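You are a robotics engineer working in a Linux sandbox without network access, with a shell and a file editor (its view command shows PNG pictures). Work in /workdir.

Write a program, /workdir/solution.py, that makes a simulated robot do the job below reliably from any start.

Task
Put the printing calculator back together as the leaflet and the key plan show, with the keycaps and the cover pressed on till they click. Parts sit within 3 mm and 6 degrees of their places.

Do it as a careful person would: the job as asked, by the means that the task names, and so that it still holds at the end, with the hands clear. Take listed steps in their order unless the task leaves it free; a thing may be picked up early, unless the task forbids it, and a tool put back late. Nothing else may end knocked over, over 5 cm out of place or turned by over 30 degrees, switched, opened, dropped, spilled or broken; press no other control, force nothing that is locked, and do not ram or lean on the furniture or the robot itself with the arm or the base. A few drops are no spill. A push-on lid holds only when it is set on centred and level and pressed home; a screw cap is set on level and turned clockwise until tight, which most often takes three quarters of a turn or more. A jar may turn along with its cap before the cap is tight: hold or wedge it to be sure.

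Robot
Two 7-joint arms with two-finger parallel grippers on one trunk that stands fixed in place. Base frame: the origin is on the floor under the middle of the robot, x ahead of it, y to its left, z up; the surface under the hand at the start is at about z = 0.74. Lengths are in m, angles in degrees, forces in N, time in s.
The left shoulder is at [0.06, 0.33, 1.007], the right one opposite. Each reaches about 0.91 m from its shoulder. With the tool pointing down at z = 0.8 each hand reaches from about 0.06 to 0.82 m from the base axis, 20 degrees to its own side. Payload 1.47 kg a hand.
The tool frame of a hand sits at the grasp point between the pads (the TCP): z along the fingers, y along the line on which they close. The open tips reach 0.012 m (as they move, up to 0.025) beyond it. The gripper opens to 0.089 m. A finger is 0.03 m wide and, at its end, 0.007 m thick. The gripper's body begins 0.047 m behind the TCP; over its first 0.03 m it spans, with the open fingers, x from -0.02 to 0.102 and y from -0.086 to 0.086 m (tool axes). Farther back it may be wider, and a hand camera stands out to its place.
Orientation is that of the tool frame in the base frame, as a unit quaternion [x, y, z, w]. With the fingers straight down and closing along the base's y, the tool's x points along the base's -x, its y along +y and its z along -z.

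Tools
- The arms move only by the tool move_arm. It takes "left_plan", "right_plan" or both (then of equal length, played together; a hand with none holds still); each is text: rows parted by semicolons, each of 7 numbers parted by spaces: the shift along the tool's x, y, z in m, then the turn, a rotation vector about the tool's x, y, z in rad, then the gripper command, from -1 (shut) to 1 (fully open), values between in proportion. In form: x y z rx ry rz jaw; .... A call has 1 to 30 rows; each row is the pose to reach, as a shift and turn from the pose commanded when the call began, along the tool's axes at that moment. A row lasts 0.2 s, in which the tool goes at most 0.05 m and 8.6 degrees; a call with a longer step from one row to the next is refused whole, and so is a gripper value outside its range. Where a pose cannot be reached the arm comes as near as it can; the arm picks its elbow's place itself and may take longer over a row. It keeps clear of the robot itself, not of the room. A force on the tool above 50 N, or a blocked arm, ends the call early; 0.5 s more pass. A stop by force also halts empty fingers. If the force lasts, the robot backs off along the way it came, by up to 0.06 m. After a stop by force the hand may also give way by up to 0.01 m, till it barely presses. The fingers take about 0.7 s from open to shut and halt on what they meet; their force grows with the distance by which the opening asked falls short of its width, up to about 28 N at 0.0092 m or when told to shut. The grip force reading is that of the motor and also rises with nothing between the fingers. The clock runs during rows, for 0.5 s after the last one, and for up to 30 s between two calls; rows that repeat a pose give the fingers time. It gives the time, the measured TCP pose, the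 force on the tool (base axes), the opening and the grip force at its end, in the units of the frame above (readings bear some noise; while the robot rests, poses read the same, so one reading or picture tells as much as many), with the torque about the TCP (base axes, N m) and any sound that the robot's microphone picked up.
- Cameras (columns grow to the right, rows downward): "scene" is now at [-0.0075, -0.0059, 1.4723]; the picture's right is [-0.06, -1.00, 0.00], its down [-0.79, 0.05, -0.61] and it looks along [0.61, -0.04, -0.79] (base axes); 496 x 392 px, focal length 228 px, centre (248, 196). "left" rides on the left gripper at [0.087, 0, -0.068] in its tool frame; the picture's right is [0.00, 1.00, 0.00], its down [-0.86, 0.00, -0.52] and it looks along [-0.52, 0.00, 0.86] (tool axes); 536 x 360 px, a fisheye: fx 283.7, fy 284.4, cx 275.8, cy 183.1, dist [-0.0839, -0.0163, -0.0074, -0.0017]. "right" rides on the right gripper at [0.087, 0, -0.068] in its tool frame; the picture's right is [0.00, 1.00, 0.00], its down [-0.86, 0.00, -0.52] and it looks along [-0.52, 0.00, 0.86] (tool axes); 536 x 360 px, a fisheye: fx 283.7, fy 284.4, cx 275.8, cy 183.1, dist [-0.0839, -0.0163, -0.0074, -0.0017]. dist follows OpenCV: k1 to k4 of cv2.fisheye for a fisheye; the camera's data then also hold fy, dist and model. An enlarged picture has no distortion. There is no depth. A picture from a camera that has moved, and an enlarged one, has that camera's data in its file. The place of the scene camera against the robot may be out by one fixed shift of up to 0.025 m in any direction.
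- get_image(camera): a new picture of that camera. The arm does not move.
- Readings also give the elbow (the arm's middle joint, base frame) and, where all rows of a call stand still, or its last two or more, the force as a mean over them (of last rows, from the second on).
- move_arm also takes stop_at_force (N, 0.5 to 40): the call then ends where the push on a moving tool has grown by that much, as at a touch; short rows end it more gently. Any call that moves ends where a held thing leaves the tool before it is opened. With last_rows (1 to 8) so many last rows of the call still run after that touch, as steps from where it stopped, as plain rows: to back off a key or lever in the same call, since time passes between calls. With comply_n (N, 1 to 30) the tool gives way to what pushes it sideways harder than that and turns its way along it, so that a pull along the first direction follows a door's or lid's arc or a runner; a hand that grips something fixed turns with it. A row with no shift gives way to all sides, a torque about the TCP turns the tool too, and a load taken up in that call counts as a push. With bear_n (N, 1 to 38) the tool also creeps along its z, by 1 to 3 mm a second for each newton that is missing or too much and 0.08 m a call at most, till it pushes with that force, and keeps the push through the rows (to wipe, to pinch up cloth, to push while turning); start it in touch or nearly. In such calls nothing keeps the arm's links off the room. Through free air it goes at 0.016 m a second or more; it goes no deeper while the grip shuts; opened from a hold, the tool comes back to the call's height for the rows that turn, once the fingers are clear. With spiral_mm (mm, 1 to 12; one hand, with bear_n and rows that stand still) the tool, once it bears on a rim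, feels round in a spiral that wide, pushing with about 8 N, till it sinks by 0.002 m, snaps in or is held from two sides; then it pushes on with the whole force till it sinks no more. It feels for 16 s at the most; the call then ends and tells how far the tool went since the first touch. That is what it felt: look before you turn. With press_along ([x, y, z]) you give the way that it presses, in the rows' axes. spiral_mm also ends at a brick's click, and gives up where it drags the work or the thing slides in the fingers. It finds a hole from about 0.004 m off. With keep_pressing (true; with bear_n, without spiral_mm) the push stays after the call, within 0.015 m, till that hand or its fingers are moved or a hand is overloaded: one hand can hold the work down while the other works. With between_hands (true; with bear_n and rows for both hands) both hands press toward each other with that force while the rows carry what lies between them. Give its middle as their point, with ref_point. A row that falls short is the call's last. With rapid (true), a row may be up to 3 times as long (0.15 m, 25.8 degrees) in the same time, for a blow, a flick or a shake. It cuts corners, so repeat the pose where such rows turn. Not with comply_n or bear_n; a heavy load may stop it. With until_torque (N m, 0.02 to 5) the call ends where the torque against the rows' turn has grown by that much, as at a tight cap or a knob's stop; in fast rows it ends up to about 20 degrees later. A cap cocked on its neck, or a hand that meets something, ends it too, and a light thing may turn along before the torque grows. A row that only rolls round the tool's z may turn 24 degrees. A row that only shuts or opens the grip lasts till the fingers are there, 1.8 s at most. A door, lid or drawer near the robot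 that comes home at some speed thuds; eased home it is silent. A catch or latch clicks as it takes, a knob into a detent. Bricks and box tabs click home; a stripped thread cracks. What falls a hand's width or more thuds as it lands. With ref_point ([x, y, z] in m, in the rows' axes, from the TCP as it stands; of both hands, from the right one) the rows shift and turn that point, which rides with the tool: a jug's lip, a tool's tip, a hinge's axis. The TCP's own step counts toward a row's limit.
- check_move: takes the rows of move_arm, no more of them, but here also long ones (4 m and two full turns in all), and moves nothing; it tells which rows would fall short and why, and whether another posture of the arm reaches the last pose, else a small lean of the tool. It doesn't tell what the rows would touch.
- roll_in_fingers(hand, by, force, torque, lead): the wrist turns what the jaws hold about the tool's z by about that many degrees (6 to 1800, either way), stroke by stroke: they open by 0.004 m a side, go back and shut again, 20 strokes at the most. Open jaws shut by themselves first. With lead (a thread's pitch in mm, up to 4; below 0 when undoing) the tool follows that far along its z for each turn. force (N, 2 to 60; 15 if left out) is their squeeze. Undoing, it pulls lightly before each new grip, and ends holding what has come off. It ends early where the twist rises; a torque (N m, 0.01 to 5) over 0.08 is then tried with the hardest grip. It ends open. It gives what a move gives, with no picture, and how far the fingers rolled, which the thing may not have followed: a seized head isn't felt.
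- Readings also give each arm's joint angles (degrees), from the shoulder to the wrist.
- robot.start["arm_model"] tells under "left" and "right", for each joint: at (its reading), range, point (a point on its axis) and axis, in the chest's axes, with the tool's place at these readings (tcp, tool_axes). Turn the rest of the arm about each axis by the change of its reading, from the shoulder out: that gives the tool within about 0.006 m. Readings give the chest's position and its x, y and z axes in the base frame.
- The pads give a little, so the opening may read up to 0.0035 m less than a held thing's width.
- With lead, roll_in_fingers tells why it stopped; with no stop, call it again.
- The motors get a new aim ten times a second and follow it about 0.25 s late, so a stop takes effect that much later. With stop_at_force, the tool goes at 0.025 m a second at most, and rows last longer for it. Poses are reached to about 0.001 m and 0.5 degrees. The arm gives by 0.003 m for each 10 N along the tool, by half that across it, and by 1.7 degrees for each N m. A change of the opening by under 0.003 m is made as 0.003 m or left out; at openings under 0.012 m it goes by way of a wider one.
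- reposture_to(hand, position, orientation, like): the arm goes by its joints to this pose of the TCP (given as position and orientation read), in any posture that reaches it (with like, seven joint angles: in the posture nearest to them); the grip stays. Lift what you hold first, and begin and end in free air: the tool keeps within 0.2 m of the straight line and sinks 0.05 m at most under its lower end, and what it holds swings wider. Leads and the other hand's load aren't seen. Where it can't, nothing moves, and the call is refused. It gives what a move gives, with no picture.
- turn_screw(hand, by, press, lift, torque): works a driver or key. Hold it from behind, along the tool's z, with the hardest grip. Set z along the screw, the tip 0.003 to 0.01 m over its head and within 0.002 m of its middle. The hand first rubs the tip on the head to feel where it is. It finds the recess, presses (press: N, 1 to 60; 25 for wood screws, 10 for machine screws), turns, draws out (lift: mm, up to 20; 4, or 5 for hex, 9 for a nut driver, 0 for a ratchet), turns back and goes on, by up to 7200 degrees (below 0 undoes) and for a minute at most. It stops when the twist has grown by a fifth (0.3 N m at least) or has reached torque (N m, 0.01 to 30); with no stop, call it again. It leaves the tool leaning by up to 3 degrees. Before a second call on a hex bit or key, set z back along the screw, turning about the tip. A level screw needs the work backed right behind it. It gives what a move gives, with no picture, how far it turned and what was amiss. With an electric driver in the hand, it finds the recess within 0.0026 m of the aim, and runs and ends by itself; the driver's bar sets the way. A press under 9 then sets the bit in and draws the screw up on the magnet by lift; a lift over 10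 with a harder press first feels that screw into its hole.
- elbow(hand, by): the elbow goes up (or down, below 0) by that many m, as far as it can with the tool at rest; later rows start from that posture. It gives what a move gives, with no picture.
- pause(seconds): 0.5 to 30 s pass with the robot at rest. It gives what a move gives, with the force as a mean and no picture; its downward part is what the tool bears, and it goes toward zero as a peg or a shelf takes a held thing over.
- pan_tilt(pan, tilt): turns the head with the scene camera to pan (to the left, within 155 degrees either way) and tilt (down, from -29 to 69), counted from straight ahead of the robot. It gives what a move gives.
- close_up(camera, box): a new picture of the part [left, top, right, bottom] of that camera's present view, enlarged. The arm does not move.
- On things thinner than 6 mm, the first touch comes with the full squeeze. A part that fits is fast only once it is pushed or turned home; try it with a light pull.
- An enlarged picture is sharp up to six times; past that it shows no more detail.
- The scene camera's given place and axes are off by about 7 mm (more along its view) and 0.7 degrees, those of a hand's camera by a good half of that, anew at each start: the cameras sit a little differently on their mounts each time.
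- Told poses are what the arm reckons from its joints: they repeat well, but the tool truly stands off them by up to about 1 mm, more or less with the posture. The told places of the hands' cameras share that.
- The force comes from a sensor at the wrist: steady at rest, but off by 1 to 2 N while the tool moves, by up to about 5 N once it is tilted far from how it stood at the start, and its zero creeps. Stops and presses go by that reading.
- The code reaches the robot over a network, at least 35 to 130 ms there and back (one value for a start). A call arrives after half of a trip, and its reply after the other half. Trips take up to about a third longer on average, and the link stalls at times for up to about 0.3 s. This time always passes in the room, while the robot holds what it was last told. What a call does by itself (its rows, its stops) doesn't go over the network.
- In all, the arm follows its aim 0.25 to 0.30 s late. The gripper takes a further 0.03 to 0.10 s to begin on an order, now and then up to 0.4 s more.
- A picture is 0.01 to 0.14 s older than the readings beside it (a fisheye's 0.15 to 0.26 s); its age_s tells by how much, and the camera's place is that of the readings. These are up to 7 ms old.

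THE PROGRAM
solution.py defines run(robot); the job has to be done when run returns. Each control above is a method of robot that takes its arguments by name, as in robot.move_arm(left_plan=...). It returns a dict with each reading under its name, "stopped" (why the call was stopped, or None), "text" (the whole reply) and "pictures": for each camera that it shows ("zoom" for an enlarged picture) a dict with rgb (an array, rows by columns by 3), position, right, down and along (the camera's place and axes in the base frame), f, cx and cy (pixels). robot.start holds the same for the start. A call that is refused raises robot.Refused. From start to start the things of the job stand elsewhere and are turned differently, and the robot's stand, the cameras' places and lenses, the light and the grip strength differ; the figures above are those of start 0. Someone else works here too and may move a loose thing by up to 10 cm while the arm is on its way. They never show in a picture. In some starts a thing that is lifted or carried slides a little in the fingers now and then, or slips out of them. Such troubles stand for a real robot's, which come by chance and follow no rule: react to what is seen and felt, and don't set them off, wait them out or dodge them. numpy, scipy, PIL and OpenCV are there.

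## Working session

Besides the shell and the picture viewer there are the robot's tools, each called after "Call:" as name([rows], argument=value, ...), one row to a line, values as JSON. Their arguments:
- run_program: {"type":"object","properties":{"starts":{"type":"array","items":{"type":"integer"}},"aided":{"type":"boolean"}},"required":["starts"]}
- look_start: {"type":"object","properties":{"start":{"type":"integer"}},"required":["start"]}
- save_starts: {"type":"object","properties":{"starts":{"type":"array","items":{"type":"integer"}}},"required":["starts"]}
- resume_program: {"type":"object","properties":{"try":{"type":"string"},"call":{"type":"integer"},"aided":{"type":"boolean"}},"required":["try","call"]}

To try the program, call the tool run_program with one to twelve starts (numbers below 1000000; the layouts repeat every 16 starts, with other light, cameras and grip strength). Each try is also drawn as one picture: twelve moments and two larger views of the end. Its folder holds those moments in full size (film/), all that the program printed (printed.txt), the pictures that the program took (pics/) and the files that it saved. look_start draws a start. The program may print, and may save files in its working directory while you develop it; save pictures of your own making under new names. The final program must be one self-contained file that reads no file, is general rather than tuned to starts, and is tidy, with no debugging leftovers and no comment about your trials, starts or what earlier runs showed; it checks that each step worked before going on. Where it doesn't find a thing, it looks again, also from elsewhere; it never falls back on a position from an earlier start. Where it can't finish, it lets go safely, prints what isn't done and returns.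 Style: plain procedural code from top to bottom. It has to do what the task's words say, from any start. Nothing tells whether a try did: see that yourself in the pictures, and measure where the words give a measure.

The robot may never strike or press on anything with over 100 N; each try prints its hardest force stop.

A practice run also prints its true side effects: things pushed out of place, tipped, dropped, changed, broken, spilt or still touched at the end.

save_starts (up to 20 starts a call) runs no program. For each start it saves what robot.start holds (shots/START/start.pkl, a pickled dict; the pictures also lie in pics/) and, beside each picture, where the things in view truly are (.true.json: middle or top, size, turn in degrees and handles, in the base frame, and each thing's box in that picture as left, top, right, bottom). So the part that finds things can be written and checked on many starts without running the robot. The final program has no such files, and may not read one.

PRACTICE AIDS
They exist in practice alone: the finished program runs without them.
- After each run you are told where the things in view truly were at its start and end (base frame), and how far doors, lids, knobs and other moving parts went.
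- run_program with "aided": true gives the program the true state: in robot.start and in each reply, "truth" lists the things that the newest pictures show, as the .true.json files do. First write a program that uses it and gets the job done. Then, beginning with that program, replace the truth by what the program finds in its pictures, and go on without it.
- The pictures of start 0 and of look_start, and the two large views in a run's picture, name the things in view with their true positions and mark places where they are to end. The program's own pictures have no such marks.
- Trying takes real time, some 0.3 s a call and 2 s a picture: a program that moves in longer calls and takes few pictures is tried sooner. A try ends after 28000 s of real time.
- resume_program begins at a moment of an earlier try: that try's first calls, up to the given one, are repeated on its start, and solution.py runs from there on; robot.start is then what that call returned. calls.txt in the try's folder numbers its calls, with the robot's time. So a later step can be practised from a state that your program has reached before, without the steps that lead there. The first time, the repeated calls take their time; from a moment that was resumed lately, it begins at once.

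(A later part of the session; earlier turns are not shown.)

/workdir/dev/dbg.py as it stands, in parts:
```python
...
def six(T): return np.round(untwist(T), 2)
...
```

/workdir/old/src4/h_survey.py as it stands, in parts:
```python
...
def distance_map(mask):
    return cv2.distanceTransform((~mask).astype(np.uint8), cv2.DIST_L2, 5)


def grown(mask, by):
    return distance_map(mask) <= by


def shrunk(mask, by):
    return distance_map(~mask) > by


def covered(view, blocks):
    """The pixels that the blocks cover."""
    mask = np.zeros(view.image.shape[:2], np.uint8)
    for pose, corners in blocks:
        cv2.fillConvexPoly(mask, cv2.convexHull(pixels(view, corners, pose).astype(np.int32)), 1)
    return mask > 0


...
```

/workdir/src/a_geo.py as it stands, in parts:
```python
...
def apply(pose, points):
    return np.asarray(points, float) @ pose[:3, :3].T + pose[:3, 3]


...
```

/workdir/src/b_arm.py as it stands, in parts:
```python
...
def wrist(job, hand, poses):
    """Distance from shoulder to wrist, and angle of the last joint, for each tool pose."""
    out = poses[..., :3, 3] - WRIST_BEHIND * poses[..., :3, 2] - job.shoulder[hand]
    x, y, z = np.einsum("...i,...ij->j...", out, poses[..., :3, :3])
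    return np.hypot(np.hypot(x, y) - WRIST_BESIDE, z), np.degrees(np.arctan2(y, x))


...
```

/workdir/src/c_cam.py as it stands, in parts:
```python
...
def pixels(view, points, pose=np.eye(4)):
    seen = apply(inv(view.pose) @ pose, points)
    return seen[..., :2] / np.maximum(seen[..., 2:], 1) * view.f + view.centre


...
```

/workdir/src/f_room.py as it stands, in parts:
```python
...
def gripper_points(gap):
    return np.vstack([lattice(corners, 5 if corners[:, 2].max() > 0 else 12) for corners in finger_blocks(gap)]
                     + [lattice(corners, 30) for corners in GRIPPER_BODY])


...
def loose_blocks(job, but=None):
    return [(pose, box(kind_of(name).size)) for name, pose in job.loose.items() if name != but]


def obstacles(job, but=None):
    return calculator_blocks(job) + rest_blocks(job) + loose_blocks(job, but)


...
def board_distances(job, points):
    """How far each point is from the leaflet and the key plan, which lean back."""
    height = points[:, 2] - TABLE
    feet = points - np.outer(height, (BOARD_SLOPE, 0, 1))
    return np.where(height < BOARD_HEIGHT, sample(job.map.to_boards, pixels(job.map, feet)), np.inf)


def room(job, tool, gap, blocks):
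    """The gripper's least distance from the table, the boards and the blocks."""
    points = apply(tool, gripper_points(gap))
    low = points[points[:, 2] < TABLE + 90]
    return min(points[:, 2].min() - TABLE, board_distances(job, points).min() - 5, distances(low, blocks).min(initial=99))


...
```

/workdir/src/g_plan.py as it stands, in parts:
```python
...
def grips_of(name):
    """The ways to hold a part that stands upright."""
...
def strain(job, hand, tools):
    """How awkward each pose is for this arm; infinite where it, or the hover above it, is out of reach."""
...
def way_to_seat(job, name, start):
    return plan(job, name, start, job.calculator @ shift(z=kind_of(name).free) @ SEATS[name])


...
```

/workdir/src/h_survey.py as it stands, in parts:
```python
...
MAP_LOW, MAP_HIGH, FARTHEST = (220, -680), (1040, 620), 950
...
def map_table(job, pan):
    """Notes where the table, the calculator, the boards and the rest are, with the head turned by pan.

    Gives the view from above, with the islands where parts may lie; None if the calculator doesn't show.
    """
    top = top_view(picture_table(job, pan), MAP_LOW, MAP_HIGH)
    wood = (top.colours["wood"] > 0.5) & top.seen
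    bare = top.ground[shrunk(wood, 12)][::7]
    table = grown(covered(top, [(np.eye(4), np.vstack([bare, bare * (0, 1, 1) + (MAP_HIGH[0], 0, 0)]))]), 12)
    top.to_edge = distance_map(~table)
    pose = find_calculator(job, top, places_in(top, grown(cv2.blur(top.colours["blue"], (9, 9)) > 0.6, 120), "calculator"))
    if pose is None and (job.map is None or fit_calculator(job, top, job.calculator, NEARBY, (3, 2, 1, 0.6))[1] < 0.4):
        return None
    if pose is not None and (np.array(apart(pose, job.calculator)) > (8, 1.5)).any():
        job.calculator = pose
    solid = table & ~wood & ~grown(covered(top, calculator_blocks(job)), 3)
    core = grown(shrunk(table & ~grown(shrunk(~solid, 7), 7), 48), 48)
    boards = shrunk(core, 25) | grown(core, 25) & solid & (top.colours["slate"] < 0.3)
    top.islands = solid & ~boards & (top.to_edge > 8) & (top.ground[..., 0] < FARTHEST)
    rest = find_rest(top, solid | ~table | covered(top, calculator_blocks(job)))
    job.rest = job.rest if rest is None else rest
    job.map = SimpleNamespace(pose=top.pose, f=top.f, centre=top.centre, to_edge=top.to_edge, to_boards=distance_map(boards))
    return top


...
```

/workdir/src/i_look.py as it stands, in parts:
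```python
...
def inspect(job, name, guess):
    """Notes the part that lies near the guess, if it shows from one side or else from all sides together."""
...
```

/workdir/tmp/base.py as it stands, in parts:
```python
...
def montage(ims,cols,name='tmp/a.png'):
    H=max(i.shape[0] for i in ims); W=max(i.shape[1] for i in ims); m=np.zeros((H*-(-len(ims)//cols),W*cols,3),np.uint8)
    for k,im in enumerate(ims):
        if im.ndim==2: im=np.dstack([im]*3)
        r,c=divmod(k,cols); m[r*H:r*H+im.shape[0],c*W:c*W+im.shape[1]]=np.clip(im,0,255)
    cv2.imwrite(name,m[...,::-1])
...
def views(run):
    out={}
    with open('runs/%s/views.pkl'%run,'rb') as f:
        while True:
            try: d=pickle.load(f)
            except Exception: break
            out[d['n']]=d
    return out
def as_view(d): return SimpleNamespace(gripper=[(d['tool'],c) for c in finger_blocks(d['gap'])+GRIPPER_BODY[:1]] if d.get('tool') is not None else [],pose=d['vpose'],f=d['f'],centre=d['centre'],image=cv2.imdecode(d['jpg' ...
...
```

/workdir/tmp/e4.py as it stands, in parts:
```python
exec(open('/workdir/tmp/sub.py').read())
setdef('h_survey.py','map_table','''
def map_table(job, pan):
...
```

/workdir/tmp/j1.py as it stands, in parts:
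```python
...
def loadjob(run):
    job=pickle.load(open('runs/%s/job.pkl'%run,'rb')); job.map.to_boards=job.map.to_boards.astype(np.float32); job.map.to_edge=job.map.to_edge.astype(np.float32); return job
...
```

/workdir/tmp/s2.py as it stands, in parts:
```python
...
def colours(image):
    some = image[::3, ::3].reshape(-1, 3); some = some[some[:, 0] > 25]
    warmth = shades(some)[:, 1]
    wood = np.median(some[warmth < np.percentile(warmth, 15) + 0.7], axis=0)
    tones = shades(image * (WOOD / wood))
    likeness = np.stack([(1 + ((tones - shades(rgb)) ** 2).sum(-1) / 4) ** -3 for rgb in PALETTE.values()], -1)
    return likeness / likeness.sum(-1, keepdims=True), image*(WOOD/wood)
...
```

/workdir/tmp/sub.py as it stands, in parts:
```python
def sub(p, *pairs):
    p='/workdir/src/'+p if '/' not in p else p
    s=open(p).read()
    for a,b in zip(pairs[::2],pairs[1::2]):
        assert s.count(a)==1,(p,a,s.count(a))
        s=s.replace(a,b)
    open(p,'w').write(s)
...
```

```bash
cd /workdir && cat src/i_look.py
```

```text
# ---------------------------------------------------------------- looking with the hand cameras

# The sides from which a hand looks at a place: its lean away from the shoulder and the angle of its last joint.
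SIDES = ((0.6, 0), (0.3, 100), (0.3, -100), (0, 0))


def lookout(job, hand, target, distance, lean, spin):
    """The tool pose from which the hand's camera has the target in its middle; None if the arm can't get there."""
    outward = unit(np.r_[(target - job.shoulder[hand])[:2], 0])
    tool = shift(*target)
    for _ in range(3):
        tool = tool_at(job, hand, tool[:3, 3], DOWN + lean * outward, spin)
        tool = shift(*target - apply(tool @ job.seat[hand], (0, 0, distance))) @ tool
    clear = job.map is None or room(job, tool, FULL_GAP, obstacles(job)) > 15
    return tool if clear and reaches(job, hand, tool) else None


def calculator_view(job, hand):
    view = close_up(job, hand, apply(job.calculator, block(-110, 110, -145, 145, 30, 30)))
    view.colours = colour_maps(view.image)
    return view


def measure_calculator(job, hand, blocks=()):
    """Refines the calculator's pose from where the hand is; tells whether it stands about where it was."""
    view = close_up(job, hand, apply(job.calculator, block(-80, 80, -120, 58, 30, 45)))
    for start in sorted(product((0, -4, 4), repeat=3), key=norm):
        pose, share = fit_calculator(job, view, job.calculator @ shift(*start), NEARBY, (4, 2, 1, 0.6, 0.4), blocks)
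        if share > 0.45 or not any(start): P("   calc share %.2f" % share, "change", six(inv(job.calculator) @ pose), *[start][:any(start)])  # DBG
        if not any(start): snap("calc", view, pose)  # DBG
        if share > 0.45:
            job.calculator = pose
            return True
    return False


def calibrate(job, hand):
    """Works out how the hand's camera sits on its mount from views of the calculator; tells whether they agree."""
    target = apply(job.calculator, (0, -25, 35))
    tools = [lookout(job, hand, target, distance, lean, spin)
             for spin, distance, lean in product(range(-120, 121, 30), (205, 330), (0.15, 0.55, 1.0))]
    tools = [tool for tool in tools if tool is not None]
    chosen = [0] if tools else []
    while 0 < len(chosen) < min(6, len(tools)):
        chosen.append(np.argmax([min(np.dot(apart(tool, tools[i]), (0.4, 1)) for i in chosen) for tool in tools]))
    sightings = []
    for i in sorted(chosen):
        if go(job, hand, tools[i], FULL_GAP):
            view = calculator_view(job, hand)
            pose = find_calculator(job, view, places_near(job.calculator[:2, 3], 50, 5))
            if pose is not None:
                job.calculator = pose
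                sightings.append((view.told, inv(view.pose) @ pose))
    if len(sightings) < 3:
        return False

    def misfits(guess):
        standing = on_table(*guess[6:9]) @ shift(z=guess[9])
        seen = [untwist(inv(standing) @ told @ twist(guess[:6]) @ pose) / (0.6, 0.6, 0.6, 0.2, 0.2, 0.15)
                for told, pose in sightings]
        return np.r_[np.ravel(seen), guess[:6] / (5, 5, 9, 0.5, 0.5, 0.5), guess[9] / 0.2]

    solution = least_squares(misfits, np.r_[np.zeros(6), job.calculator[:2, 3], heading(job.calculator), 0])
    P("calibrated", hand, len(tools), len(sightings), solution.x, abs(solution.fun).max(), solution.fun[:-7].reshape(-1, 6).std(0))  # DBG
    if abs(solution.fun).max() > 6:
        return False
    job.mount[hand], job.calculator = twist(solution.x[:6]), on_table(*solution.x[6:9])
    return True


def calibrate_scene(job, before):
    """Shifts the scene camera's place till it shows the calculator where the hands have found it.

    It must still stand where that camera showed it before.
    """
    picture_table(job, 0)
    view = calculator_view(job, "scene")
    seen = find_calculator(job, view, places_near(job.calculator[:2, 3], 60, 5))
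    P("scene sees", seen is not None and (six(seen), six(before)))  # DBG
    if seen is None or apart(seen, job.calculator)[1] > 3 or norm((seen - before)[:2, 3]) > 15:
        return False
    job.mount["scene"] = inv(view.told) @ job.calculator @ inv(seen) @ view.pose
    P("scene mount", six(job.mount["scene"]))  # DBG
    return True


def fit_on_table(job, view, name, guess, within):
    """The pose of a part that lies on the table or the rest near the guess, and the share of its outlines that shows."""
    kind = kind_of(name)
    view.colours = colour_maps(view.image)
    found = spot([view], name, places_near(guess[:2, 3], within, kind.grain))
    P("   spotted", found and found[0][0])  # DBG
    upright = [pose @ turn("z", yaw) for score, pose in found if score > 0.25 for yaw in (0, 90)]
    fallen = [pose @ shift(z=(size_in(name, fall) - kind.size)[2] / 2) @ fall for pose in upright for fall in kind.falls]
    groups = [([guess], 0.7, 0.3, 0.03), (upright, 0.7, 0.3, 0), (fallen, 0.7, 0.3, -0.05), ([guess] + upright, 8, 12, -0.08)]
    best, best_share, best_score = guess, 0, 0
    for starts, height, tilt, bonus in groups:
        for start in starts if best_score < 1 + bonus else ():
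            up = abs(start[2, :3]).round()
            sigma = leeway(name, np.where(up, height, 8), np.where(up, 10, tilt))
            pose, share = fit([view], start, kind.edges, sigma, (3 * kind.grain, 1.5 * kind.grain, 1.5, 0.8, 0.5), obstacles(job))
            score = share + bonus - 0.1 * (name == "cartridge" and facing(view, pose) < 0.2)
            if score > best_score:
                best, best_share, best_score = pose, share, score
    return best, best_share


def fit_anywhere(job, views, name, guess, within):
    """The same for a part that may lie on anything and at any tilt; a single view can only refine the guess."""
    kind, blocks = kind_of(name), obstacles(job)
    body, *marks = kind.edges
    starts = [guess]
    if len(views) > 1:
        for view in views:
            view.colours = clutter_maps(job, view, name)
        turns = ANY_TURNS if kind.falls is FALLS else [turn("z", yaw) @ fall for yaw in range(0, 180, 30) for fall in FACES_UP[:1] + kind.falls]
        rough = [edge(body.points, PURPLER if name == "cartridge" else None)] + marks * (name != "cartridge")
        for score, pose in spot(views, name, places_near(guess[:2, 3], within, kind.grain), range(0, 64, 4)):
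            P("   spotted", score)  # DBG
            starts += [fit(views, pose @ way, rough, leeway(name, 8, 30), (9, 6, 4, 3), blocks)[0] for way in turns if score > 0.25]
    best, best_share, best_score = guess, 0, 0
    for start in starts:
        sigma = leeway(name, 8, 10) if len(views) > 1 else leeway(name, 2, 3)
        pose, share = fit(views, start, [edge(body.points)] + marks, sigma, (2.5, 1.5, 0.8, 0.5), blocks)
        score = share - 0.1 * (name == "cartridge" and max(facing(view, pose) for view in views) < 0.2)
        if score > best_score and all(apart(pose, other)[0] > 10 for other in known_parts(job).values()):
            best, best_share, best_score = pose, share, score
    return best, best_share


def identify_cap(job, views, name, pose, guess):
    """The name and the full pose of the cap whose outline fits this pose, and whether its legend shows.

    What the views leave open is taken from the guess. A cap that has fallen over counts as the next missing one
    till it is upright again; the name is None if this may be no cap at all.
    """
    likeness, key, pose = max((read_key(view, pose) for view in views), key=lambda reading: reading[0])
    P("   read", key, "%.2f" % likeness, "facing", np.array([facing(view, pose) for view in views]))  # DBG
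    on_side = abs(pose[2, 2]) < 0.7
    legible = likeness + 0.2 * (key == name) + 0.12 * on_side > 0.85
    if legible and key in STEMS and pose[2, 2] > 0.7:
        return key, pose, True
    if not (legible and key in STEMS):
        overs = (0,) if legible else (0, 180)
        pose = nearest([pose @ turn("z", yaw) @ turn("x", over) for yaw in range(0, 360, 90) for over in overs], guess)
    distance, angle = apart(pose, guess)
    if legible or name in STEMS and distance < 10 and angle < 20 or len(views) > 1 and on_side:
        return name if name in STEMS else next(key for key in missing(job) if key in STEMS), pose, False
    return None, pose, False


def locate(job, views, name, guess, within):
    """Notes the loose part of this kind that the views show near the guess; gives its own name, or None.

    From several views together it is also found where it lies on something.
    """
    if len(views) > 1 or aloft(name, guess):
        pose, share = fit_anywhere(job, views, name, guess, within)
    else:
        pose, share = fit_on_table(job, views[0], name, guess, within)
    P("   located", name, len(views), "share %.2f" % share, six(pose), "off", (pose - guess)[:3, 3], "up", pose[2, :3])  # DBG
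    for view in views: snap("locate " + name, view, pose, guess)  # DBG
    legible = False
    if kind_of(name) is KINDS["cap"]:
        name, pose, legible = identify_cap(job, views, name, pose, guess)
    elif name == "cartridge" and all(abs(facing(view, pose)) < 0.2 for view in views):
        pose = nearest([pose, pose @ turn("x", 180), pose @ turn("y", 180), pose @ turn("z", 180)], guess)
    if name is None or name in job.fitted or share < (0.45 if legible else 0.6):
        return None
    job.loose[name] = pose
    return name


def part_view(job, hand, name, guess, within):
    span = norm(kind_of(name).size[:2]) / 2 + within + 25
    return close_up(job, hand, block(-span, span, -span, span, 0, 0) + guess[:3, 3])


def look_again(job, hand, name):
    """Finds a known part anew from where the hand is; tells whether it is still there."""
    guess = job.loose.pop(name)
    return locate(job, [part_view(job, hand, name, guess, 8)], name, guess, 8) == name


def look_down_on(job, point, side=SIDES[0]):
    """Brings a hand's camera over the point, unless one is there already; gives that hand, or None."""
    hands = sorted(HANDS, key=lambda hand: norm((point - job.shoulder[hand])[:2]))
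    for hand in hands if side == SIDES[0] else ():
        camera = job.aim[hand] @ job.seat[hand]
        aside = apply(inv(camera), point)
        if norm((camera[:3, 3] - point)[:2]) < 90 and 170 < aside[2] < 260 and norm(aside[:2]) < 80:
            return hand
    for lean, hand in product(sorted((0, 0.25, 0.55, 0.8, 1.1), key=lambda lean: abs(lean - side[0])), hands):
        tool = lookout(job, hand, point, 215, lean, side[1])
        if tool is not None and go(job, hand, tool, FULL_GAP):
            return hand
    return None


def inspect(job, name, guess):
    """Notes the part that lies near the guess, if it shows from one side or else from all sides together."""
    views = []
    for side in SIDES:
        hand = look_down_on(job, guess[:3, 3], side)
        if hand:
            views.append(part_view(job, hand, name, guess, 20))
            if aloft(name, guess):
                measure_calculator(job, hand, [(guess, box(kind_of(name).size))])
            elif locate(job, views[-1:], name, guess, 20):
                return
    if len(views) > 1:
        locate(job, views, name, guess, 20)


def missing(job):
    return [name for name in SEATS if name not in job.fitted and name not in job.loose]


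def missing_kinds(job):
    kinds = ["cap" if name in STEMS else name for name in missing(job)]
    return [kind for kind in ("cover", "roll", "cartridge", "platen", "cap") if kind in kinds]


def survey(job):
    """Brings the map and the places of the loose parts up to date; tells whether the calculator was found."""
    top = map_table(job, 0) or map_table(job, 15) or map_table(job, -15)
    if not top:
        return False
    known, job.loose = job.loose, {}
    leads = []
    for name, pose in leads_in(top, top.islands, missing_kinds(job)):
        same = [other for other in known if kind_of(other) is kind_of(name) and norm((known[other] - pose)[:2, 3]) < 7
                and (name == "cap" or abs((heading(known[other]) - heading(pose) + 90) % 180 - 90) < 15)]
        if same:
            job.loose[same[0]] = known.pop(same[0])
        else:
            leads.append((name, pose))
    leads += known.items()
    P("survey: kept", list(job.loose), "leads", [(n, p[:2, 3].round().tolist()) for n, p in leads])  # DBG
    snap_map(job, top)  # DBG
    here = np.array([300, -600])
    while leads:
        name, pose = leads.pop(np.argmin([norm(pose[:2, 3] - here) + 500 * (pose[1, 3] > 0) for _, pose in leads]))
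        here = pose[:2, 3]
        if name in missing(job) + missing_kinds(job):
            inspect(job, name, pose)
    return True


def search_calculator(job):
    """Looks on top of the calculator, from side after side, till no part is missing."""
    for side in SIDES:
        hand = missing(job) and look_down_on(job, apply(job.calculator, (0, 0, 40)), side)
        if hand:
            view = calculator_view(job, hand)
            for kind in missing_kinds(job):
                view.colours = clutter_maps(job, view, kind)
                places = apply(job.calculator, lattice(CASE * (1, 1, 0), KINDS[kind].grain))[::2, :2]
                leads = spot([view], kind, places, (35,), most=5)
                P("   on calculator", kind, [(round(s, 2), apply(inv(job.calculator), p[:3, 3]).round().tolist()) for s, p in leads])  # DBG
                snap("search", view, job.calculator)  # DBG
                for score, pose in leads:
                    if score > 0.4 and kind in missing_kinds(job):
                        inspect(job, kind, pose)


def sweep(job):
    """Goes over the table with the hand cameras, from behind the calculator on, till no part is missing."""
    places = grid(range(320, 900, 180), range(-630, 631, 180), TABLE)
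    places = places[shows(job.map, job.map.to_edge, places) > 0]
    for place in sorted(places, key=lambda place: norm(place - job.calculator[:3, 3] - (150, 0, 0))):
        hand = missing(job) and look_down_on(job, place + (0, 0, 40))
        if hand:
            view = close_up(job, hand, block(-170, 170, -170, 170, 0, 0) + place)
            top = top_view([view], place[:2] - 170, place[:2] + 170)
            bare = (shows(job.map, job.map.to_edge, top.ground) > 0) & (shows(job.map, job.map.to_boards, top.ground) > 0)
            known = calculator_blocks(job) + loose_blocks(job) + view.gripper
            leads = leads_in(top, top.seen & bare & ~covered(top, known), missing_kinds(job))
            P("   sweep", place, [(n, p[:2, 3].round().tolist()) for n, p in leads])  # DBG
            snap("sweep", view, shift(*place))  # DBG
            for kind, pose in leads:
                if kind in missing_kinds(job):
                    inspect(job, kind, pose)
```

```bash
cd /workdir && cat src/j_hands.py src/k_run.py; cat dev/dbg.py; cat build.sh
```

```text
# ---------------------------------------------------------------- picking up and letting go

def holds_on(job, way):
    return abs(finger_gap(job, way.hand) - way.grip.width) < 2


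def lower(job, hand, tool, force, pace=2.0):
    """Lowers the tool to this pose unless it touches something; gives the height by which it stays above it."""
    arrived = follow(job, hand, [tool], pace=pace, stop_at_force=force)
    short = tool_pose(job, hand)[2, 3] - tool[2, 3]
    if arrived and short > 1.5:
        follow(job, hand, [shift(z=-short) @ tool], pace=pace, stop_at_force=force)
    return tool_pose(job, hand)[2, 3] - tool[2, 3]


def let_go(job, hand, rise=HOVER):
    follow(job, hand, [], min(finger_gap(job, hand) + 6, FULL_GAP))
    follow(job, hand, [shift(z=rise) @ job.aim[hand]], pace=15)


def let_go_here(job, hand):
    """Lowers what the hand holds till it touches something, and lets go."""
    lower(job, hand, shift(z=TABLE - job.aim[hand][2, 3]) @ job.aim[hand], 4, pace=5)
    let_go(job, hand)


def grasp(job, way):
    """Comes down from the hover and shuts the fingers on the thing; tells whether it is between them."""
    hand, tool = way.hand, way.start @ way.grip.pose
    along_pads = unit(np.cross(np.cross(DOWN, tool[:3, 1]), tool[:3, 1]))
    follow(job, hand, [shift(*along_pads * min(kind_of(way.name).size[2] + 10, HOVER)) @ tool], pace=20)
    short = lower(job, hand, tool, 6, pace=5)
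    tell(job, hand, "   down short %.1f" % short)  # DBG
    if short < 2:
        follow(job, hand, [], 0)
        way.held = inv(tool_pose(job, hand)) @ way.start
        way.held[1, 3] = 0
        tell(job, hand, "   shut")  # DBG
        if holds_on(job, way):
            return True
    let_go(job, hand)
    return False


def pick(job, way):
    """Finds the part anew from the hover, takes it and lifts it; tells whether it is held."""
    name, hand, grip = way.name, way.hand, way.grip
    P("   plan", name, hand, "cost %.1f" % way.cost, six(grip.pose), np.round(wrist(job, hand, way.start @ grip.pose)), np.round(wrist(job, hand, way.goal @ grip.pose)), way.goal[:3, 3])  # DBG
    if not go(job, hand, shift(z=HOVER) @ way.start @ grip.pose, grip.gap):
        tell(job, hand, "   GO FAILED", True)  # DBG
        return False
    if not look_again(job, hand, name):
        return False
    start = nearest(alike(name, job.loose[name]), way.start)
    if apart(start, way.start)[1] > 20:
        return False
    way.start = start
    if room(job, start @ grip.pose, grip.gap, obstacles(job, but=name)) < 0 or not grasp(job, way):
        return False
    del job.loose[name]
    follow(job, hand, [shift(z=HOVER) @ job.aim[hand]], pace=15, stop_at_force=12)
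    tell(job, hand, "   lifted", job.reading["stopped"])  # DBG
    if job.reading["stopped"]:
        let_go(job, hand)
    return holds_on(job, way)


def put_down(job, way, pose):
    """Sets the held part down in this pose; tells whether it then shows there."""
    tool = pose @ inv(way.held)
    arrived = any(holds_on(job, way) and go(job, way.hand, shift(z=HOVER) @ tool) for _ in range(2))
    tell(job, way.hand, "   put down", not arrived)  # DBG
    if not holds_on(job, way):
        return False
    if not arrived:
        let_go_here(job, way.hand)
        return False
    follow(job, way.hand, [shift(z=20) @ tool], pace=15)
    lower(job, way.hand, tool, 4, pace=4)
    tell(job, way.hand, "   set down")  # DBG
    let_go(job, way.hand)
    job.loose[way.name] = frame(pose[:3, 3]) @ turn("z", heading(pose)) if kind_of(way.name).round else pose
    return look_again(job, way.hand, way.name)


def carry(job, way):
    """Moves a part the given way, if there is one; tells whether it got there."""
    done = way is not None and pick(job, way) and put_down(job, way, way.goal)
    if way and not done:
        job.failed.append((way.hand, id(way.grip)))
    return done


def measure_held(job, way):
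    """Notes how the part sits in the fingers now; tells whether it shows there."""
    tool, kind = tool_pose(job, way.hand), kind_of(way.name)
    view = close_up(job, way.hand, apply(tool @ way.held, box(kind.size + 20)))
    axes = abs(way.held[:3, :3].T)
    sigma = leeway(way.name, axes @ (3, 1.5, 3), axes @ (1.5, 8, 1.5))
    reaches = (1.4 * kind.grain, 0.8 * kind.grain, 0.7, 0.4)
    best, best_share = None, kind.clear - 0.1
    for x, z in sorted(places_near((0, 0), 9, 3), key=norm):
        start = tool @ shift(x, 0, z) @ way.held
        pose, share = fit([view], start, edges_of(way.name), sigma, reaches)
        if share > best_share:
            best, best_share = pose, share + 0.03
        if share > kind.clear:
            break
    P("   held", way.name, "share %.2f" % (best_share - 0.03), (x, z), "change", best is not None and six(inv(tool) @ best @ inv(way.held) @ shift(*way.held[:3, 3])) - np.r_[way.held[:3, 3], 0, 0, 0])  # DBG
    snap("held " + way.name, view, tool @ way.held if best is None else best, tool)  # DBG
    if best is not None:
        way.held = inv(tool) @ best
    return best is not None


# ---------------------------------------------------------------- putting a part on the calculator

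TRIALS = np.vstack([(0, 0, 0), disc(0.9, count=3), (0, 0, 0), -disc(0.9, count=3), disc(1.7, count=8)])


def put_on(job, way):
    """Sets the held part into its seat, feeling for it round the measured place; tells whether it went in."""
    hand, kind = way.hand, kind_of(way.name)
    seat = inv(job.calculator) @ shift(z=-kind.free) @ way.goal

    def tool_for(height, aside=(0, 0, 0)):
        return job.calculator @ shift(*aside) @ shift(z=height) @ seat @ inv(way.held)

    def measured():
        return (holds_on(job, way) and measure_held(job, way)
                and measure_calculator(job, hand, [(tool_pose(job, hand) @ way.held, box(kind.size))]))

    arrived = go(job, hand, tool_for(kind.rim + 24))
    tell(job, hand, "   arrived", not arrived)  # DBG
    if not (arrived and measured()):
        return False
    follow(job, hand, [tool_for(kind.rim + 4)], pace=5, stop_at_force=6)
    job.heard = ""
    for count, aside in enumerate(TRIALS):
        if count % 4 == 0 and not measured():
            return False
        follow(job, hand, [tool_for(kind.rim + 2.5, aside)], pace=10)
        short = lower(job, hand, tool_for(kind.free, aside), 6)
        tell(job, hand, "   trial %s short %.1f" % (aside[:2], short))  # DBG
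        if not holds_on(job, way):
            return False
        if short < 2.3:
            let_go(job, hand, 20)
            return True
        follow(job, hand, [shift(z=3) @ job.aim[hand]], pace=10)
    return False


def clicked(job):
    return "snap" in job.heard or "click" in job.heard


def press(job, name):
    """Presses on the part with the shut fingertips till it clicks; tells whether it did."""
    kind, blocks = kind_of(name), obstacles(job)
    spots = [SEATS[name] @ shift(z=kind.size[2] / 2) @ tool_on(yaw, pitch, 0, 0)
             for yaw in range(0, 360, 90) for pitch in PITCHES[:9]]
    costs = [[strain(job, hand, tool) + cramp(job, tool, 0, blocks) + sum(apart(tool, job.aim[hand])) / 60
              for tool in job.calculator @ spots] for hand in HANDS]
    h, i = np.unravel_index(np.argmin(costs), np.shape(costs))
    hand, above = HANDS[h], job.calculator @ shift(z=kind.free + 9) @ spots[i]
    distance, angle = apart(above, job.aim[hand])
    arrived = costs[h][i] < np.inf and (follow(job, hand, [], 0) and follow(job, hand, [above], pace=15)
                                        if angle < 15 and distance < 40 else go(job, hand, above, 0))
    if not (arrived and measure_calculator(job, hand, [(job.calculator @ shift(z=kind.free) @ SEATS[name], box(kind.size))])):
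        return False
    tool = job.calculator @ spots[i]
    follow(job, hand, [shift(z=kind.free + 6) @ tool], pace=10)
    for force in (20, 30, 40):
        follow(job, hand, [shift(z=-22) @ tool], pace=2, stop_at_force=force)
        tell(job, hand, "   press %d at %.1f" % (force, (tool_pose(job, hand) - tool)[2, 3]))  # DBG
        follow(job, hand, [shift(z=4) @ tool], pace=10)
        if clicked(job):
            break
    follow(job, hand, [shift(z=HOVER) @ tool], pace=20)
    follow(job, hand, [], 40)
    return clicked(job)


def in_seat(job, name, pose):
    seat = job.calculator @ SEATS[name]
    distance, angle = apart(seat, nearest(alike(name, pose), seat))
    return distance < 2.7 and angle < 5.5


def shows_seated(job, hand, name):
    """Whether the hand's camera shows the part in its seat."""
    kind = kind_of(name)
    if not (hand and measure_calculator(job, hand, [(job.calculator @ SEATS[name], box(kind.size))])):
        return False
    seat = job.calculator @ SEATS[name]
    view = close_up(job, hand, apply(seat, box(kind.size + 16)))
    pose, share = fit([view], seat, edges_of(name), leeway(name, (1, 1, 2), 2), (2.5, 1.5, 0.8, 0.5), calculator_blocks(job))
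    P("   seated", name, "share %.2f" % share, six(inv(seat) @ pose))  # DBG
    snap("seated " + name, view, pose, seat)  # DBG
    return share > 0.55 and in_seat(job, name, pose)


def sits_right(job, name):
    """Whether the part shows in its seat, from where the hand is or else from other sides."""
    place = (job.calculator @ SEATS[name])[:3, 3]
    hand = min(HANDS, key=lambda hand: norm(job.aim[hand][:3, 3] - place))
    if norm(job.aim[hand][:3, 3] - place) < 120 and shows_seated(job, hand, name):
        return True
    return any(shows_seated(job, look_down_on(job, place, side), name) for side in SIDES)


# ---------------------------------------------------------------- the job

ATTEMPTS = 10
FARTHEST_SEAT, HANDY_SEAT = 800, 700


def begin(robot):
    job = SimpleNamespace(robot=robot, reading=robot.start, heard="", gap={}, aim={}, shoulder={}, seat={},
                          mount={camera: np.eye(4) for camera in HANDS + ("scene",)}, lens=dict(robot.start["pictures"]),
                          map=None, calculator=np.eye(4), rest=None, loose={}, fitted=[], failed=[], silent=[])
    for hand in HANDS:
        job.gap[hand] = FULL_GAP
        job.aim[hand] = tool_pose(job, hand)
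        job.seat[hand] = inv(job.aim[hand]) @ camera_pose(job.lens[hand])
        job.shoulder[hand] = (np.array(robot.start["chest position"]) + robot.start["arm_model"][hand]["point"][0]) * 1000
    return job


def get_ready(job):
    """Finds the calculator, calibrates the cameras on it and finds the parts."""
    for pan in (0, 0, 15, -15):
        if map_table(job, pan):
            before = job.calculator
            if all(calibrate(job, hand) for hand in HANDS) and calibrate_scene(job, before) and survey(job):
                sweep(job)
                return True
    return False


def seat_distance(job):
    """How far the farthest seat is from the nearer shoulder."""
    return max(min(norm((job.calculator @ seat)[:2, 3] - job.shoulder[hand][:2]) for hand in HANDS) for seat in SEATS.values())


def near(job, blocks, distance):
    """The loose parts within this distance of the blocks, the nearest first."""
    gaps = {name: distances(apply(pose, lattice(box(kind_of(name).size), 10)), blocks).min() for name, pose in job.loose.items()}
    return sorted((name for name in gaps if gaps[name] < distance), key=gaps.get)


def make_room(job, name):
    """Moves one of the part's neighbours out of the way; tells whether it did."""
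    size = kind_of(name).size
    for other in near(job, [(job.loose[name], box(size))], 55):
        way = other != name and way_aside(job, other, [(job.loose[name], box(size + 100))])
        if way:
            return carry(job, way)
    return False


def lay_aside(job, name, keep_clear=()):
    """Takes a part to a free place, or a neighbour if that is in the way; tells whether the part has gone there."""
    way = way_aside(job, name, keep_clear) if name in job.loose else None
    if name in job.loose and not way:
        make_room(job, name)
    return carry(job, way)


def draw_near(job):
    """Clears a lane in front of the calculator and pulls it toward the robot by its cartridge holder."""
    lanes = []
    for angle in (0, 20, -20, 40, -40):
        pull = apply(turn("z", angle), (HANDY_SEAT - seat_distance(job), 0, 0))
        lane = [(shift(*pull * part) @ job.calculator, CASE) for part in np.linspace(0.2, 1, 5)]
        if all(distances(apply(pose, lattice(corners, 10)), lane).min() > 10 for pose, corners in rest_blocks(job)):
            lanes.append((len(near(job, lane, 22)) + abs(angle) / 10, pull, lane))
    if not lanes:
        return
    _, pull, lane = min(lanes, key=lambda option: option[0])
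    P("draw near", pull, near(job, lane, 22))  # DBG
    if not all(lay_aside(job, name, lane) for name in near(job, lane, 22)):
        return
    way = plan(job, "holder", job.calculator @ HOLDER, shift(*pull) @ job.calculator @ HOLDER)
    if not (way and go(job, way.hand, shift(z=HOVER) @ way.start @ way.grip.pose, way.grip.gap)
            and measure_calculator(job, way.hand)):
        return
    way.start = job.calculator @ HOLDER
    if grasp(job, way):
        follow(job, way.hand, [shift(*pull) @ job.aim[way.hand]], pace=5, stop_at_force=20)
        tell(job, way.hand, "   pulled")  # DBG
        follow(job, way.hand, [tool_pose(job, way.hand)])
        let_go(job, way.hand)


def hemmed_in(job, name):
    """Whether the parts that go on the calculator before this one would keep the fingers from it."""
    later = SimpleNamespace(**{**vars(job), "fitted": list(SEATS)[:list(SEATS).index(name)], "loose": {}})
    return cost_of(plan(later, name, job.loose[name], job.loose[name])) > cost_of(
        plan(SimpleNamespace(**{**vars(later), "fitted": []}), name, job.loose[name], job.loose[name])) + 3


def prepare(job):
    """Brings the calculator within reach, and takes away the parts that lie too close to it."""
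    for _ in range(ATTEMPTS):
        if seat_distance(job) > FARTHEST_SEAT:
            draw_near(job)
        elif all(lay_aside(job, name) for name in [name for name in job.loose if hemmed_in(job, name)]):
            return
        survey(job)


def choose_way(job, name):
    """The way to the seat, after the part or its neighbours have been laid better where that is needed."""
    for _ in range(6):
        pose = job.loose[name]
        direct = None if tumbled(name, pose) else way_to_seat(job, name, pose)
        if cost_of(direct) < 7:
            return direct

        def onward(place):
            cost = cost_of(way_to_seat(job, name, place))
            return cost if cost < cost_of(direct) - 3 else np.inf

        if tumbled(name, pose):
            aside = aloft(name, pose) and way_out(job, name) or way_upright(job, name)
        else:
            aside = way_aside(job, name, onward=onward)
        P("   direct", cost_of(direct), "aside", cost_of(aside), "tumbled", tumbled(name, pose))  # DBG
        if direct and not aside:
            return direct
        aside = aside or way_out(job, name)
        if not (carry(job, aside) if aside else make_room(job, name)):
            return None
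    return None


def press_home(job, name):
    """Presses the part till it clicks, if it is one that does; tells whether it sits right."""
    if kind_of(name).clicks and not press(job, name) and not (survey(job) and press(job, name)):
        job.silent.append(name)
    return sits_right(job, name) or kind_of(name).clicks and clicked(job)


def fit_part(job, name):
    """Takes the part to its seat, presses it home if it is to click, and checks it; tells whether it is done."""
    job.heard = ""
    for attempt in range(ATTEMPTS):
        P("=====", name, attempt, job.reading["time"])  # DBG
        if (attempt or name not in job.loose) and not survey(job):
            continue
        for search in (search_calculator, sweep):
            if name not in job.loose:
                search(job)
        if name not in job.loose:
            return False
        if in_seat(job, name, job.loose[name]):
            del job.loose[name]
            if press_home(job, name):
                return True
            continue
        way = choose_way(job, name)
        if not way:
            continue
        if pick(job, way):
            if not put_on(job, way):
                put_down(job, way, way.start)
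            elif press_home(job, name):
                return True
        P("   FAILED", name)  # DBG
        job.failed.append((way.hand, id(way.grip)))
    return False


def assemble(job):
    """Fits the parts in their order, and looks at the end whether those in sight are all still in their seats."""
    for _ in range(2):
        for name in SEATS:
            if name not in job.fitted:
                if not fit_part(job, name):
                    return
                job.fitted.append(name)
        P("===== final check", job.reading["time"])  # DBG
        job.fitted = [name for name in SEATS if name in ("platen", "cartridge") or sits_right(job, name)]
        if len(job.fitted) == len(SEATS):
            return


def run(robot):
    job = begin(robot)
    try:
        if get_ready(job):
            P("loose", {n: p[:3, 3].round().tolist() + [round(heading(p))] for n, p in job.loose.items()})  # DBG
            save(job)  # DBG
            prepare(job)
            assemble(job)
    except robot.Refused as refusal:
        print("The robot refused a move:", refusal)
    for hand in HANDS:
        if job.gap[hand] == 0 and finger_gap(job, hand) > 5:
            let_go_here(job, hand)
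        park(job, hand)
    undone = [name for name in SEATS if name not in job.fitted]
    print("Not fitted: " + ", ".join(undone) if undone else "All parts are in their seats.")
    if job.silent:
        print("No click heard from: " + ", ".join(job.silent))
import pickle as _pk, time as _tm, os as _os, copy as _cp
np.set_printoptions(precision=2, suppress=True, linewidth=200, legacy='1.25')
DEBUG = []
_N = [0]
VERBOSE = False
def P(*a):
    with open('out.txt', 'a') as f: print(*a, file=f)
def six(T): return np.round(untwist(T), 2)
def tell(job, h, tag='', text=False):
    r = job.reading
    P(tag, h[0], 't', r['time'], 'err', np.round((tool_pose(job, h) - job.aim[h])[:3, 3], 2), '%.2f' % apart(tool_pose(job, h), job.aim[h])[1], 'F', r[h + '_contact_force'], 'gap', r[h + '_finger_gap'], 'STOP' if r['stopped'] else '', 'REACH' if 'out of reach' in r['text'] else '', job.heard[-40:], 'q', np.round(r[h + '_joint angles']).astype(int).tolist() if VERBOSE else '')
    if text: P('      AT', tool_pose(job, h)[:3, 3], r[h + '_joint angles'], r['stopped'], r['text'][:300].replace('\n', ' | '))
def _jpg(im): return cv2.imencode('.jpg', np.clip(im + 0.5, 0, 255).astype(np.uint8)[..., ::-1], [cv2.IMWRITE_JPEG_QUALITY, 96, cv2.IMWRITE_JPEG_SAMPLING_FACTOR, cv2.IMWRITE_JPEG_SAMPLING_FACTOR_444])[1]
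def snap(tag, view, pose, extra=None):
    _N[0] += 1
    P('      [#%d %s]' % (_N[0], tag))
    with open('views.pkl', 'ab') as f: _pk.dump(dict(n=_N[0], tag=tag, jpg=_jpg(view.image), vpose=view.pose, f=view.f, centre=view.centre, pose=pose, extra=extra), f)
def snap_map(job, top): snap('map', top, job.calculator, dict(job.loose))
def save(job):
    j = _cp.copy(job); j.robot = None; j.lens = {}; j.reading = {k: v for k, v in job.reading.items() if k != 'pictures'}
    j.map = SimpleNamespace(pose=job.map.pose, f=job.map.f, centre=job.map.centre, to_boards=job.map.to_boards.astype(np.float16), to_edge=job.map.to_edge.astype(np.float16))
    _pk.dump(j, open('job.pkl', 'wb'))
class _Spy:
    def __init__(self, robot): self._r = robot; self.start = robot.start; self.Refused = robot.Refused
    def __getattr__(self, name):
        f = getattr(self._r, name)
        def g(**k):
            r = f(**k); s = r.get('stopped')
            if s and ('stop_at_force' not in k or ' 50' in str(s)): P('   !!STOP', name, r.get('time'), str(s)[:200], r.get('left_position'), r.get('right_position'), r.get('left_contact_force'), r.get('right_contact_force'))
            elif s and name == 'move_arm': P('      (stop %s)' % re.findall(r'[\d.]+ N', str(s))[:2])
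            return r
        return g
import re
_run = run
def run(robot): return _run(_Spy(robot))
#!/bin/bash
# build.sh [final] : concatenates src into solution.py
cd /workdir
if [ "$1" = final ]; then cat src/[a-w]_*.py | grep -v '# DBG$' > solution.py; else cat src/[a-w]_*.py dev/dbg.py > solution.py; fi
python -c "compile(open('solution.py').read(),'s','exec')" && wc -l solution.py
```

```bash
cd /workdir && cat tmp/j1.py; echo ------; cat tmp/base.py; echo ------; cat tmp/sub.py; echo -----; cat tmp/h6.py; ls runs | tail -30; free -m
```

```text
exec(open('/workdir/tmp/base.py').read())
def loadjob(run):
    job=pickle.load(open('runs/%s/job.pkl'%run,'rb')); job.map.to_boards=job.map.to_boards.astype(np.float32); job.map.to_edge=job.map.to_edge.astype(np.float32); return job
if __name__=='__main__':
  ims=[]
  for run in ('021_start64','019_start48','016_start32'):
    job=loadjob(run); V=views(run); d=[d for d in V.values() if d['tag']=='map'][0]; v=as_view(d)
    im=np.clip(255*(v.image/255)**0.8,0,255).astype(np.uint8).copy(); im[...,2][job.map.to_boards==0]=255
    for p,c in obstacles(job): cv2.polylines(im,[cv2.convexHull(pixels(v,c,p).astype(np.int32))],True,(0,255,0),1)
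    ims.append(np.rot90(im)[:600,550:1150])
    job.fitted=['platen','cartridge']; job.loose.pop('platen'); job.loose.pop('cartridge')
    s=job.loose['cover']; w=way_to_seat(job,'cover',s); print(run,six(s),w and (w.cost,w.hand,six(w.grip.pose)))
    R=[]
    for g in grips_of('cover'):
        t=s@g.pose; c=strain(job,'right',t)
        if c<np.inf:
            pts=apply(t,gripper_points(g.gap)); R.append((round(float(room(job,t,g.gap,obstacles(job,'cover'))),1),round(float(board_distances(job,pts).min()),1),round(float(c),1),round(float(wrist(job,'right',t)[0])),six(g.pose).round().tolist()))
    print(len(R)); [print('  ',r) for r in sorted(R)[::-1][:4]]
  montage(ims,3)
------
import pickle,glob,os,sys,time
os.chdir('/workdir')
for f in sorted(glob.glob('src/[a-w]_*.py')): exec(compile(open(f).read(),f,'exec'))
np.set_printoptions(precision=2,suppress=True,linewidth=180)
def six(T): return np.round(untwist(T),2)
SETS=sorted(glob.glob('runs/01[12]_start*'),key=lambda s:int(s.split('start')[1]))
def load(d): return pickle.load(open(d+'/log.pkl','rb'))
def montage(ims,cols,name='tmp/a.png'):
    H=max(i.shape[0] for i in ims); W=max(i.shape[1] for i in ims); m=np.zeros((H*-(-len(ims)//cols),W*cols,3),np.uint8)
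    for k,im in enumerate(ims):
        if im.ndim==2: im=np.dstack([im]*3)
        r,c=divmod(k,cols); m[r*H:r*H+im.shape[0],c*W:c*W+im.shape[1]]=np.clip(im,0,255)
    cv2.imwrite(name,m[...,::-1])
DEBUG=[None]
def P(*a): print(*a)
def snap(*a): pass
def draw(k=-1,sc=1,crop=None):
    view,pose,points,at,miss,weight,H=DEBUG[k]
    im=cv2.resize(np.clip(255*(view.image/255)**0.7,0,255).astype(np.uint8),None,fx=sc,fy=sc,interpolation=cv2.INTER_CUBIC)
    sp=pixels(view,points,pose)
    for a,e,w in zip(sp,miss,weight): cv2.circle(im,tuple((a*sc*16-8).astype(int)),10,(0,255,0) if abs(e)<1.2 and w>0 else (255,0,0) if w>0 else (0,120,255),-1,16,4)
    if crop:
        c=(sp.mean(0)*sc).astype(int); im=cv2.getRectSubPix(im,(crop,crop),(float(c[0]),float(c[1])))
    return im
def truth_of(d):
    import json
    n=int(d.split('start')[1])%16; T={}
    for c in ['scene','left','right']:
        for t in json.load(open(f'shots/{n}/pics/000_{c}.true.json'))['things']: T[tuple(t['centre'])]=t
    return list(T.values())
NAME={'number keycap':'cap','printing calculator':'calculator','platen roller':'platen','ink cartridge':'cartridge','tally roll':'roll','printer cover':'cover'}
def views(run):
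    out={}
    with open('runs/%s/views.pkl'%run,'rb') as f:
        while True:
            try: d=pickle.load(f)
            except Exception: break
            out[d['n']]=d
    return out
def as_view(d): return SimpleNamespace(gripper=[(d['tool'],c) for c in finger_blocks(d['gap'])+GRIPPER_BODY[:1]] if d.get('tool') is not None else [],pose=d['vpose'],f=d['f'],centre=d['centre'],image=cv2.imdecode(d['jpg'],1)[...,::-1].astype(np.float32))
def overlay(d,size=500,lines=True):
    v=as_view(d); im=np.clip(255*(v.image/255)**0.7,0,255).astype(np.uint8).copy(); t=d['tag'].split()
    sh=[]
    if t[0]=='calc': sh=CALCULATOR_EDGES+[edge(STEM+(x,y,0)) for x,y in STEMS.values()]
    elif len(t)>1 and t[1] in list(KINDS)+list(STEMS): sh=kind_of(t[1]).edges
    for s in sh*lines:
        p,_=outline(v,d['pose'],s)
        for a in pixels(v,p,d['pose'])[::2]: cv2.circle(im,tuple((np.clip(a,-999,9999)*16-8).astype(int)),10,(0,255,0),-1,16,4)
    k=size/max(im.shape[:2]); im=cv2.resize(im,None,fx=k,fy=k,interpolation=cv2.INTER_AREA)
    cv2.putText(im,'%d %s'%(d['n'],d['tag']),(3,14),0,0.5,(255,255,0),1); return im
------
def sub(p, *pairs):
    p='/workdir/src/'+p if '/' not in p else p
    s=open(p).read()
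    for a,b in zip(pairs[::2],pairs[1::2]):
        assert s.count(a)==1,(p,a,s.count(a))
        s=s.replace(a,b)
    open(p,'w').write(s)
def setdef(p, name, text):
    import re
    p='/workdir/src/'+p
    s=open(p).read()
    m=re.search(r'^(@cache\n)?def %s\(.*?(?=\n\n\n|\n*\Z)'%name,s,re.S|re.M)
    assert m,(p,name)
    s=s[:m.start()]+text.strip('\n')+s[m.end():]
    open(p,'w').write(s)
-----
exec(open('/workdir/tmp/base.py').read())
import re
ims=[]
for run,n in (('020_start57',78),('020_start65',119)):
    V=views(run); d,c=V[n],V[n+1]; v=as_view(d); name=d['tag'].split()[1]
    print(run,'cap in calc',six(inv(c['pose']@SEATS[name])@d['pose']),'held',six(inv(d['extra'])@d['pose']))
    p,s=fit([v],d['pose'],edges_of(name)+[edge(CAP_BODY)],(3,3,3,5,5,5),(1.5,.8,.5,.3)); print('  with body',six(inv(c['pose']@SEATS[name])@p),s)
    im=np.clip(255*(v.image/255)**0.7,0,255).astype(np.uint8).copy(); k=1.3; im=cv2.resize(im,None,fx=k,fy=k,interpolation=cv2.INTER_CUBIC)
    for shapes,pose in ((edges_of(name)+[edge(CAP_BODY)],d['pose']),([edge(STEM+(x,y,0)) for x,y in STEMS.values()]+[edge(apply(SEATS[o],CAP_BODY)) for o in '789'],c['pose'])):
      for s in shapes:
        q,_=outline(v,pose,s)
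        for a in pixels(v,q,pose)[::2]*k: cv2.circle(im,tuple((np.clip(a,-999,9999)*16-8).astype(int)),12,(0,255,0),-1,16,4)
    ims+=[im,overlay(c,700)]
montage(ims,2)
018_start45
019_start46
019_start47
019_start48
019_start49
019_start50
019_start51
019_start52
019_start53
020_start54
020_start55
020_start56
020_start57
020_start58
020_start59
020_start60
020_start61
020_start62
020_start63
020_start64
020_start65
021_start54
021_start56
021_start58
021_start59
021_start60
021_start61
021_start62
021_start63
021_start64
               total        used        free      shared  buff/cache   available
Mem:            3984         353        3267          13         613        3631
Swap:              0           0           0
```

```bash
cd /workdir && cp -r src old/src6 && python - <<'E'
exec(open('tmp/sub.py').read())
sub('h_survey.py',
"""    boards = shrunk(core, 25) | grown(core, 25) & solid & (top.colours["slate"] < 0.3)
    top.islands = solid & ~boards & (top.to_edge > 8) & (top.ground[..., 0] < FARTHEST)
""","""    top.boards = shrunk(core, 25) | grown(core, 25) & solid & (top.colours["slate"] < 0.3)
    top.islands = solid & ~top.boards & (top.to_edge > 8) & (top.ground[..., 0] < FARTHEST)
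""",
"to_boards=distance_map(boards))","to_boards=distance_map(top.boards))")
sub('i_look.py',
"""            inspect(job, name, pose)
    return True
""","""            inspect(job, name, pose)
    job.map.to_boards = distance_map(top.boards & ~grown(covered(top, loose_blocks(job)), 6))
    return True
""")
E
cat > tmp/j2.py <<'E'
exec(open('/workdir/tmp/j1.py').read().split("if __name__")[0])
ims=[]
for run in ('021_start64','019_start48','016_start32'):
    job=loadjob(run); V=views(run); d=[d for d in V.values() if d['tag']=='map'][0]; v=as_view(d)
    boards=job.map.to_boards==0
    job.map.to_boards=distance_map(boards&~grown(covered(v,loose_blocks(job)),6))
    im=np.clip(255*(v.image/255)**0.8,0,255).astype(np.uint8).copy(); im[...,2][job.map.to_boards==0]=255
    for p,c in obstacles(job): cv2.polylines(im,[cv2.convexHull(pixels(v,c,p).astype(np.int32))],True,(0,255,0),1)
    ims.append(np.rot90(im)[:600,550:1150])
    job.fitted=['platen','cartridge']; job.loose.pop('platen'); job.loose.pop('cartridge')
    s=job.loose['cover']; w=way_to_seat(job,'cover',s); print(run,six(s),w and (w.cost,w.hand,six(w.grip.pose)))
    R=[]
    for g in grips_of('cover'):
        t=s@g.pose; c=strain(job,'right',t)
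        if c<np.inf:
            pts=apply(t,gripper_points(g.gap)); R.append((round(float(room(job,t,g.gap,obstacles(job,'cover'))),1),round(float(board_distances(job,pts).min()),1),round(float(c),1),round(float(wrist(job,'right',t)[0])),six(g.pose).round().tolist()))
    print(len(R)); [print('  ',r) for r in sorted(R)[::-1][:4]]
montage(ims,3)
E
timeout 200 python tmp/j2.py
```

```text
021_start64 [ 712.92 -264.37  755.67   -0.05    0.03  -78.41] (np.float64(1.0030622747099995), 'right', array([ -0.  ,   0.  ,  25.26,   0.  , 180.  ,   0.  ]))
128
   (24.9, 55.7, 4.6, 590, [-35.0, 0.0, 33.0, 169.0, -0.0, 62.0])
   (24.9, 50.4, 7.0, 586, [-15.0, 0.0, 33.0, 0.0, 140.0, 0.0])
   (24.9, 50.4, 4.6, 586, [-15.0, 0.0, 33.0, 169.0, -0.0, 62.0])
   (24.9, 42.5, 7.0, 583, [5.0, 0.0, 33.0, 0.0, 140.0, 0.0])
019_start48 [ 714.32 -263.34  755.42   -0.04    0.03  -78.4 ] (np.float64(1.0162410789284493), 'right', array([ -0.  ,   0.  ,  25.26,   0.  , 180.  ,   0.  ]))
128
   (24.7, 57.2, 4.6, 592, [-35.0, 0.0, 33.0, 169.0, -0.0, 62.0])
   (24.7, 51.6, 7.0, 588, [-15.0, 0.0, 33.0, 0.0, 140.0, 0.0])
   (24.7, 51.6, 4.6, 588, [-15.0, 0.0, 33.0, 169.0, -0.0, 62.0])
   (24.7, 43.7, 7.0, 585, [5.0, 0.0, 33.0, 0.0, 140.0, 0.0])
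016_start32 [ 714.28 -261.17  755.82   -0.05    0.04  -78.3 ] (np.float64(1.0082552833279097), 'right', array([ -0.  ,   0.  ,  25.26,   0.  , 180.  ,   0.  ]))
128
   (25.1, 56.5, 4.6, 592, [-35.0, 0.0, 33.0, 169.0, -0.0, 62.0])
   (25.1, 50.8, 7.0, 589, [-15.0, 0.0, 33.0, 0.0, 140.0, 0.0])
   (25.1, 50.8, 4.6, 589, [-15.0, 0.0, 33.0, 169.0, -0.0, 62.0])
   (25.1, 43.0, 7.0, 586, [5.0, 0.0, 33.0, 0.0, 140.0, 0.0])
```

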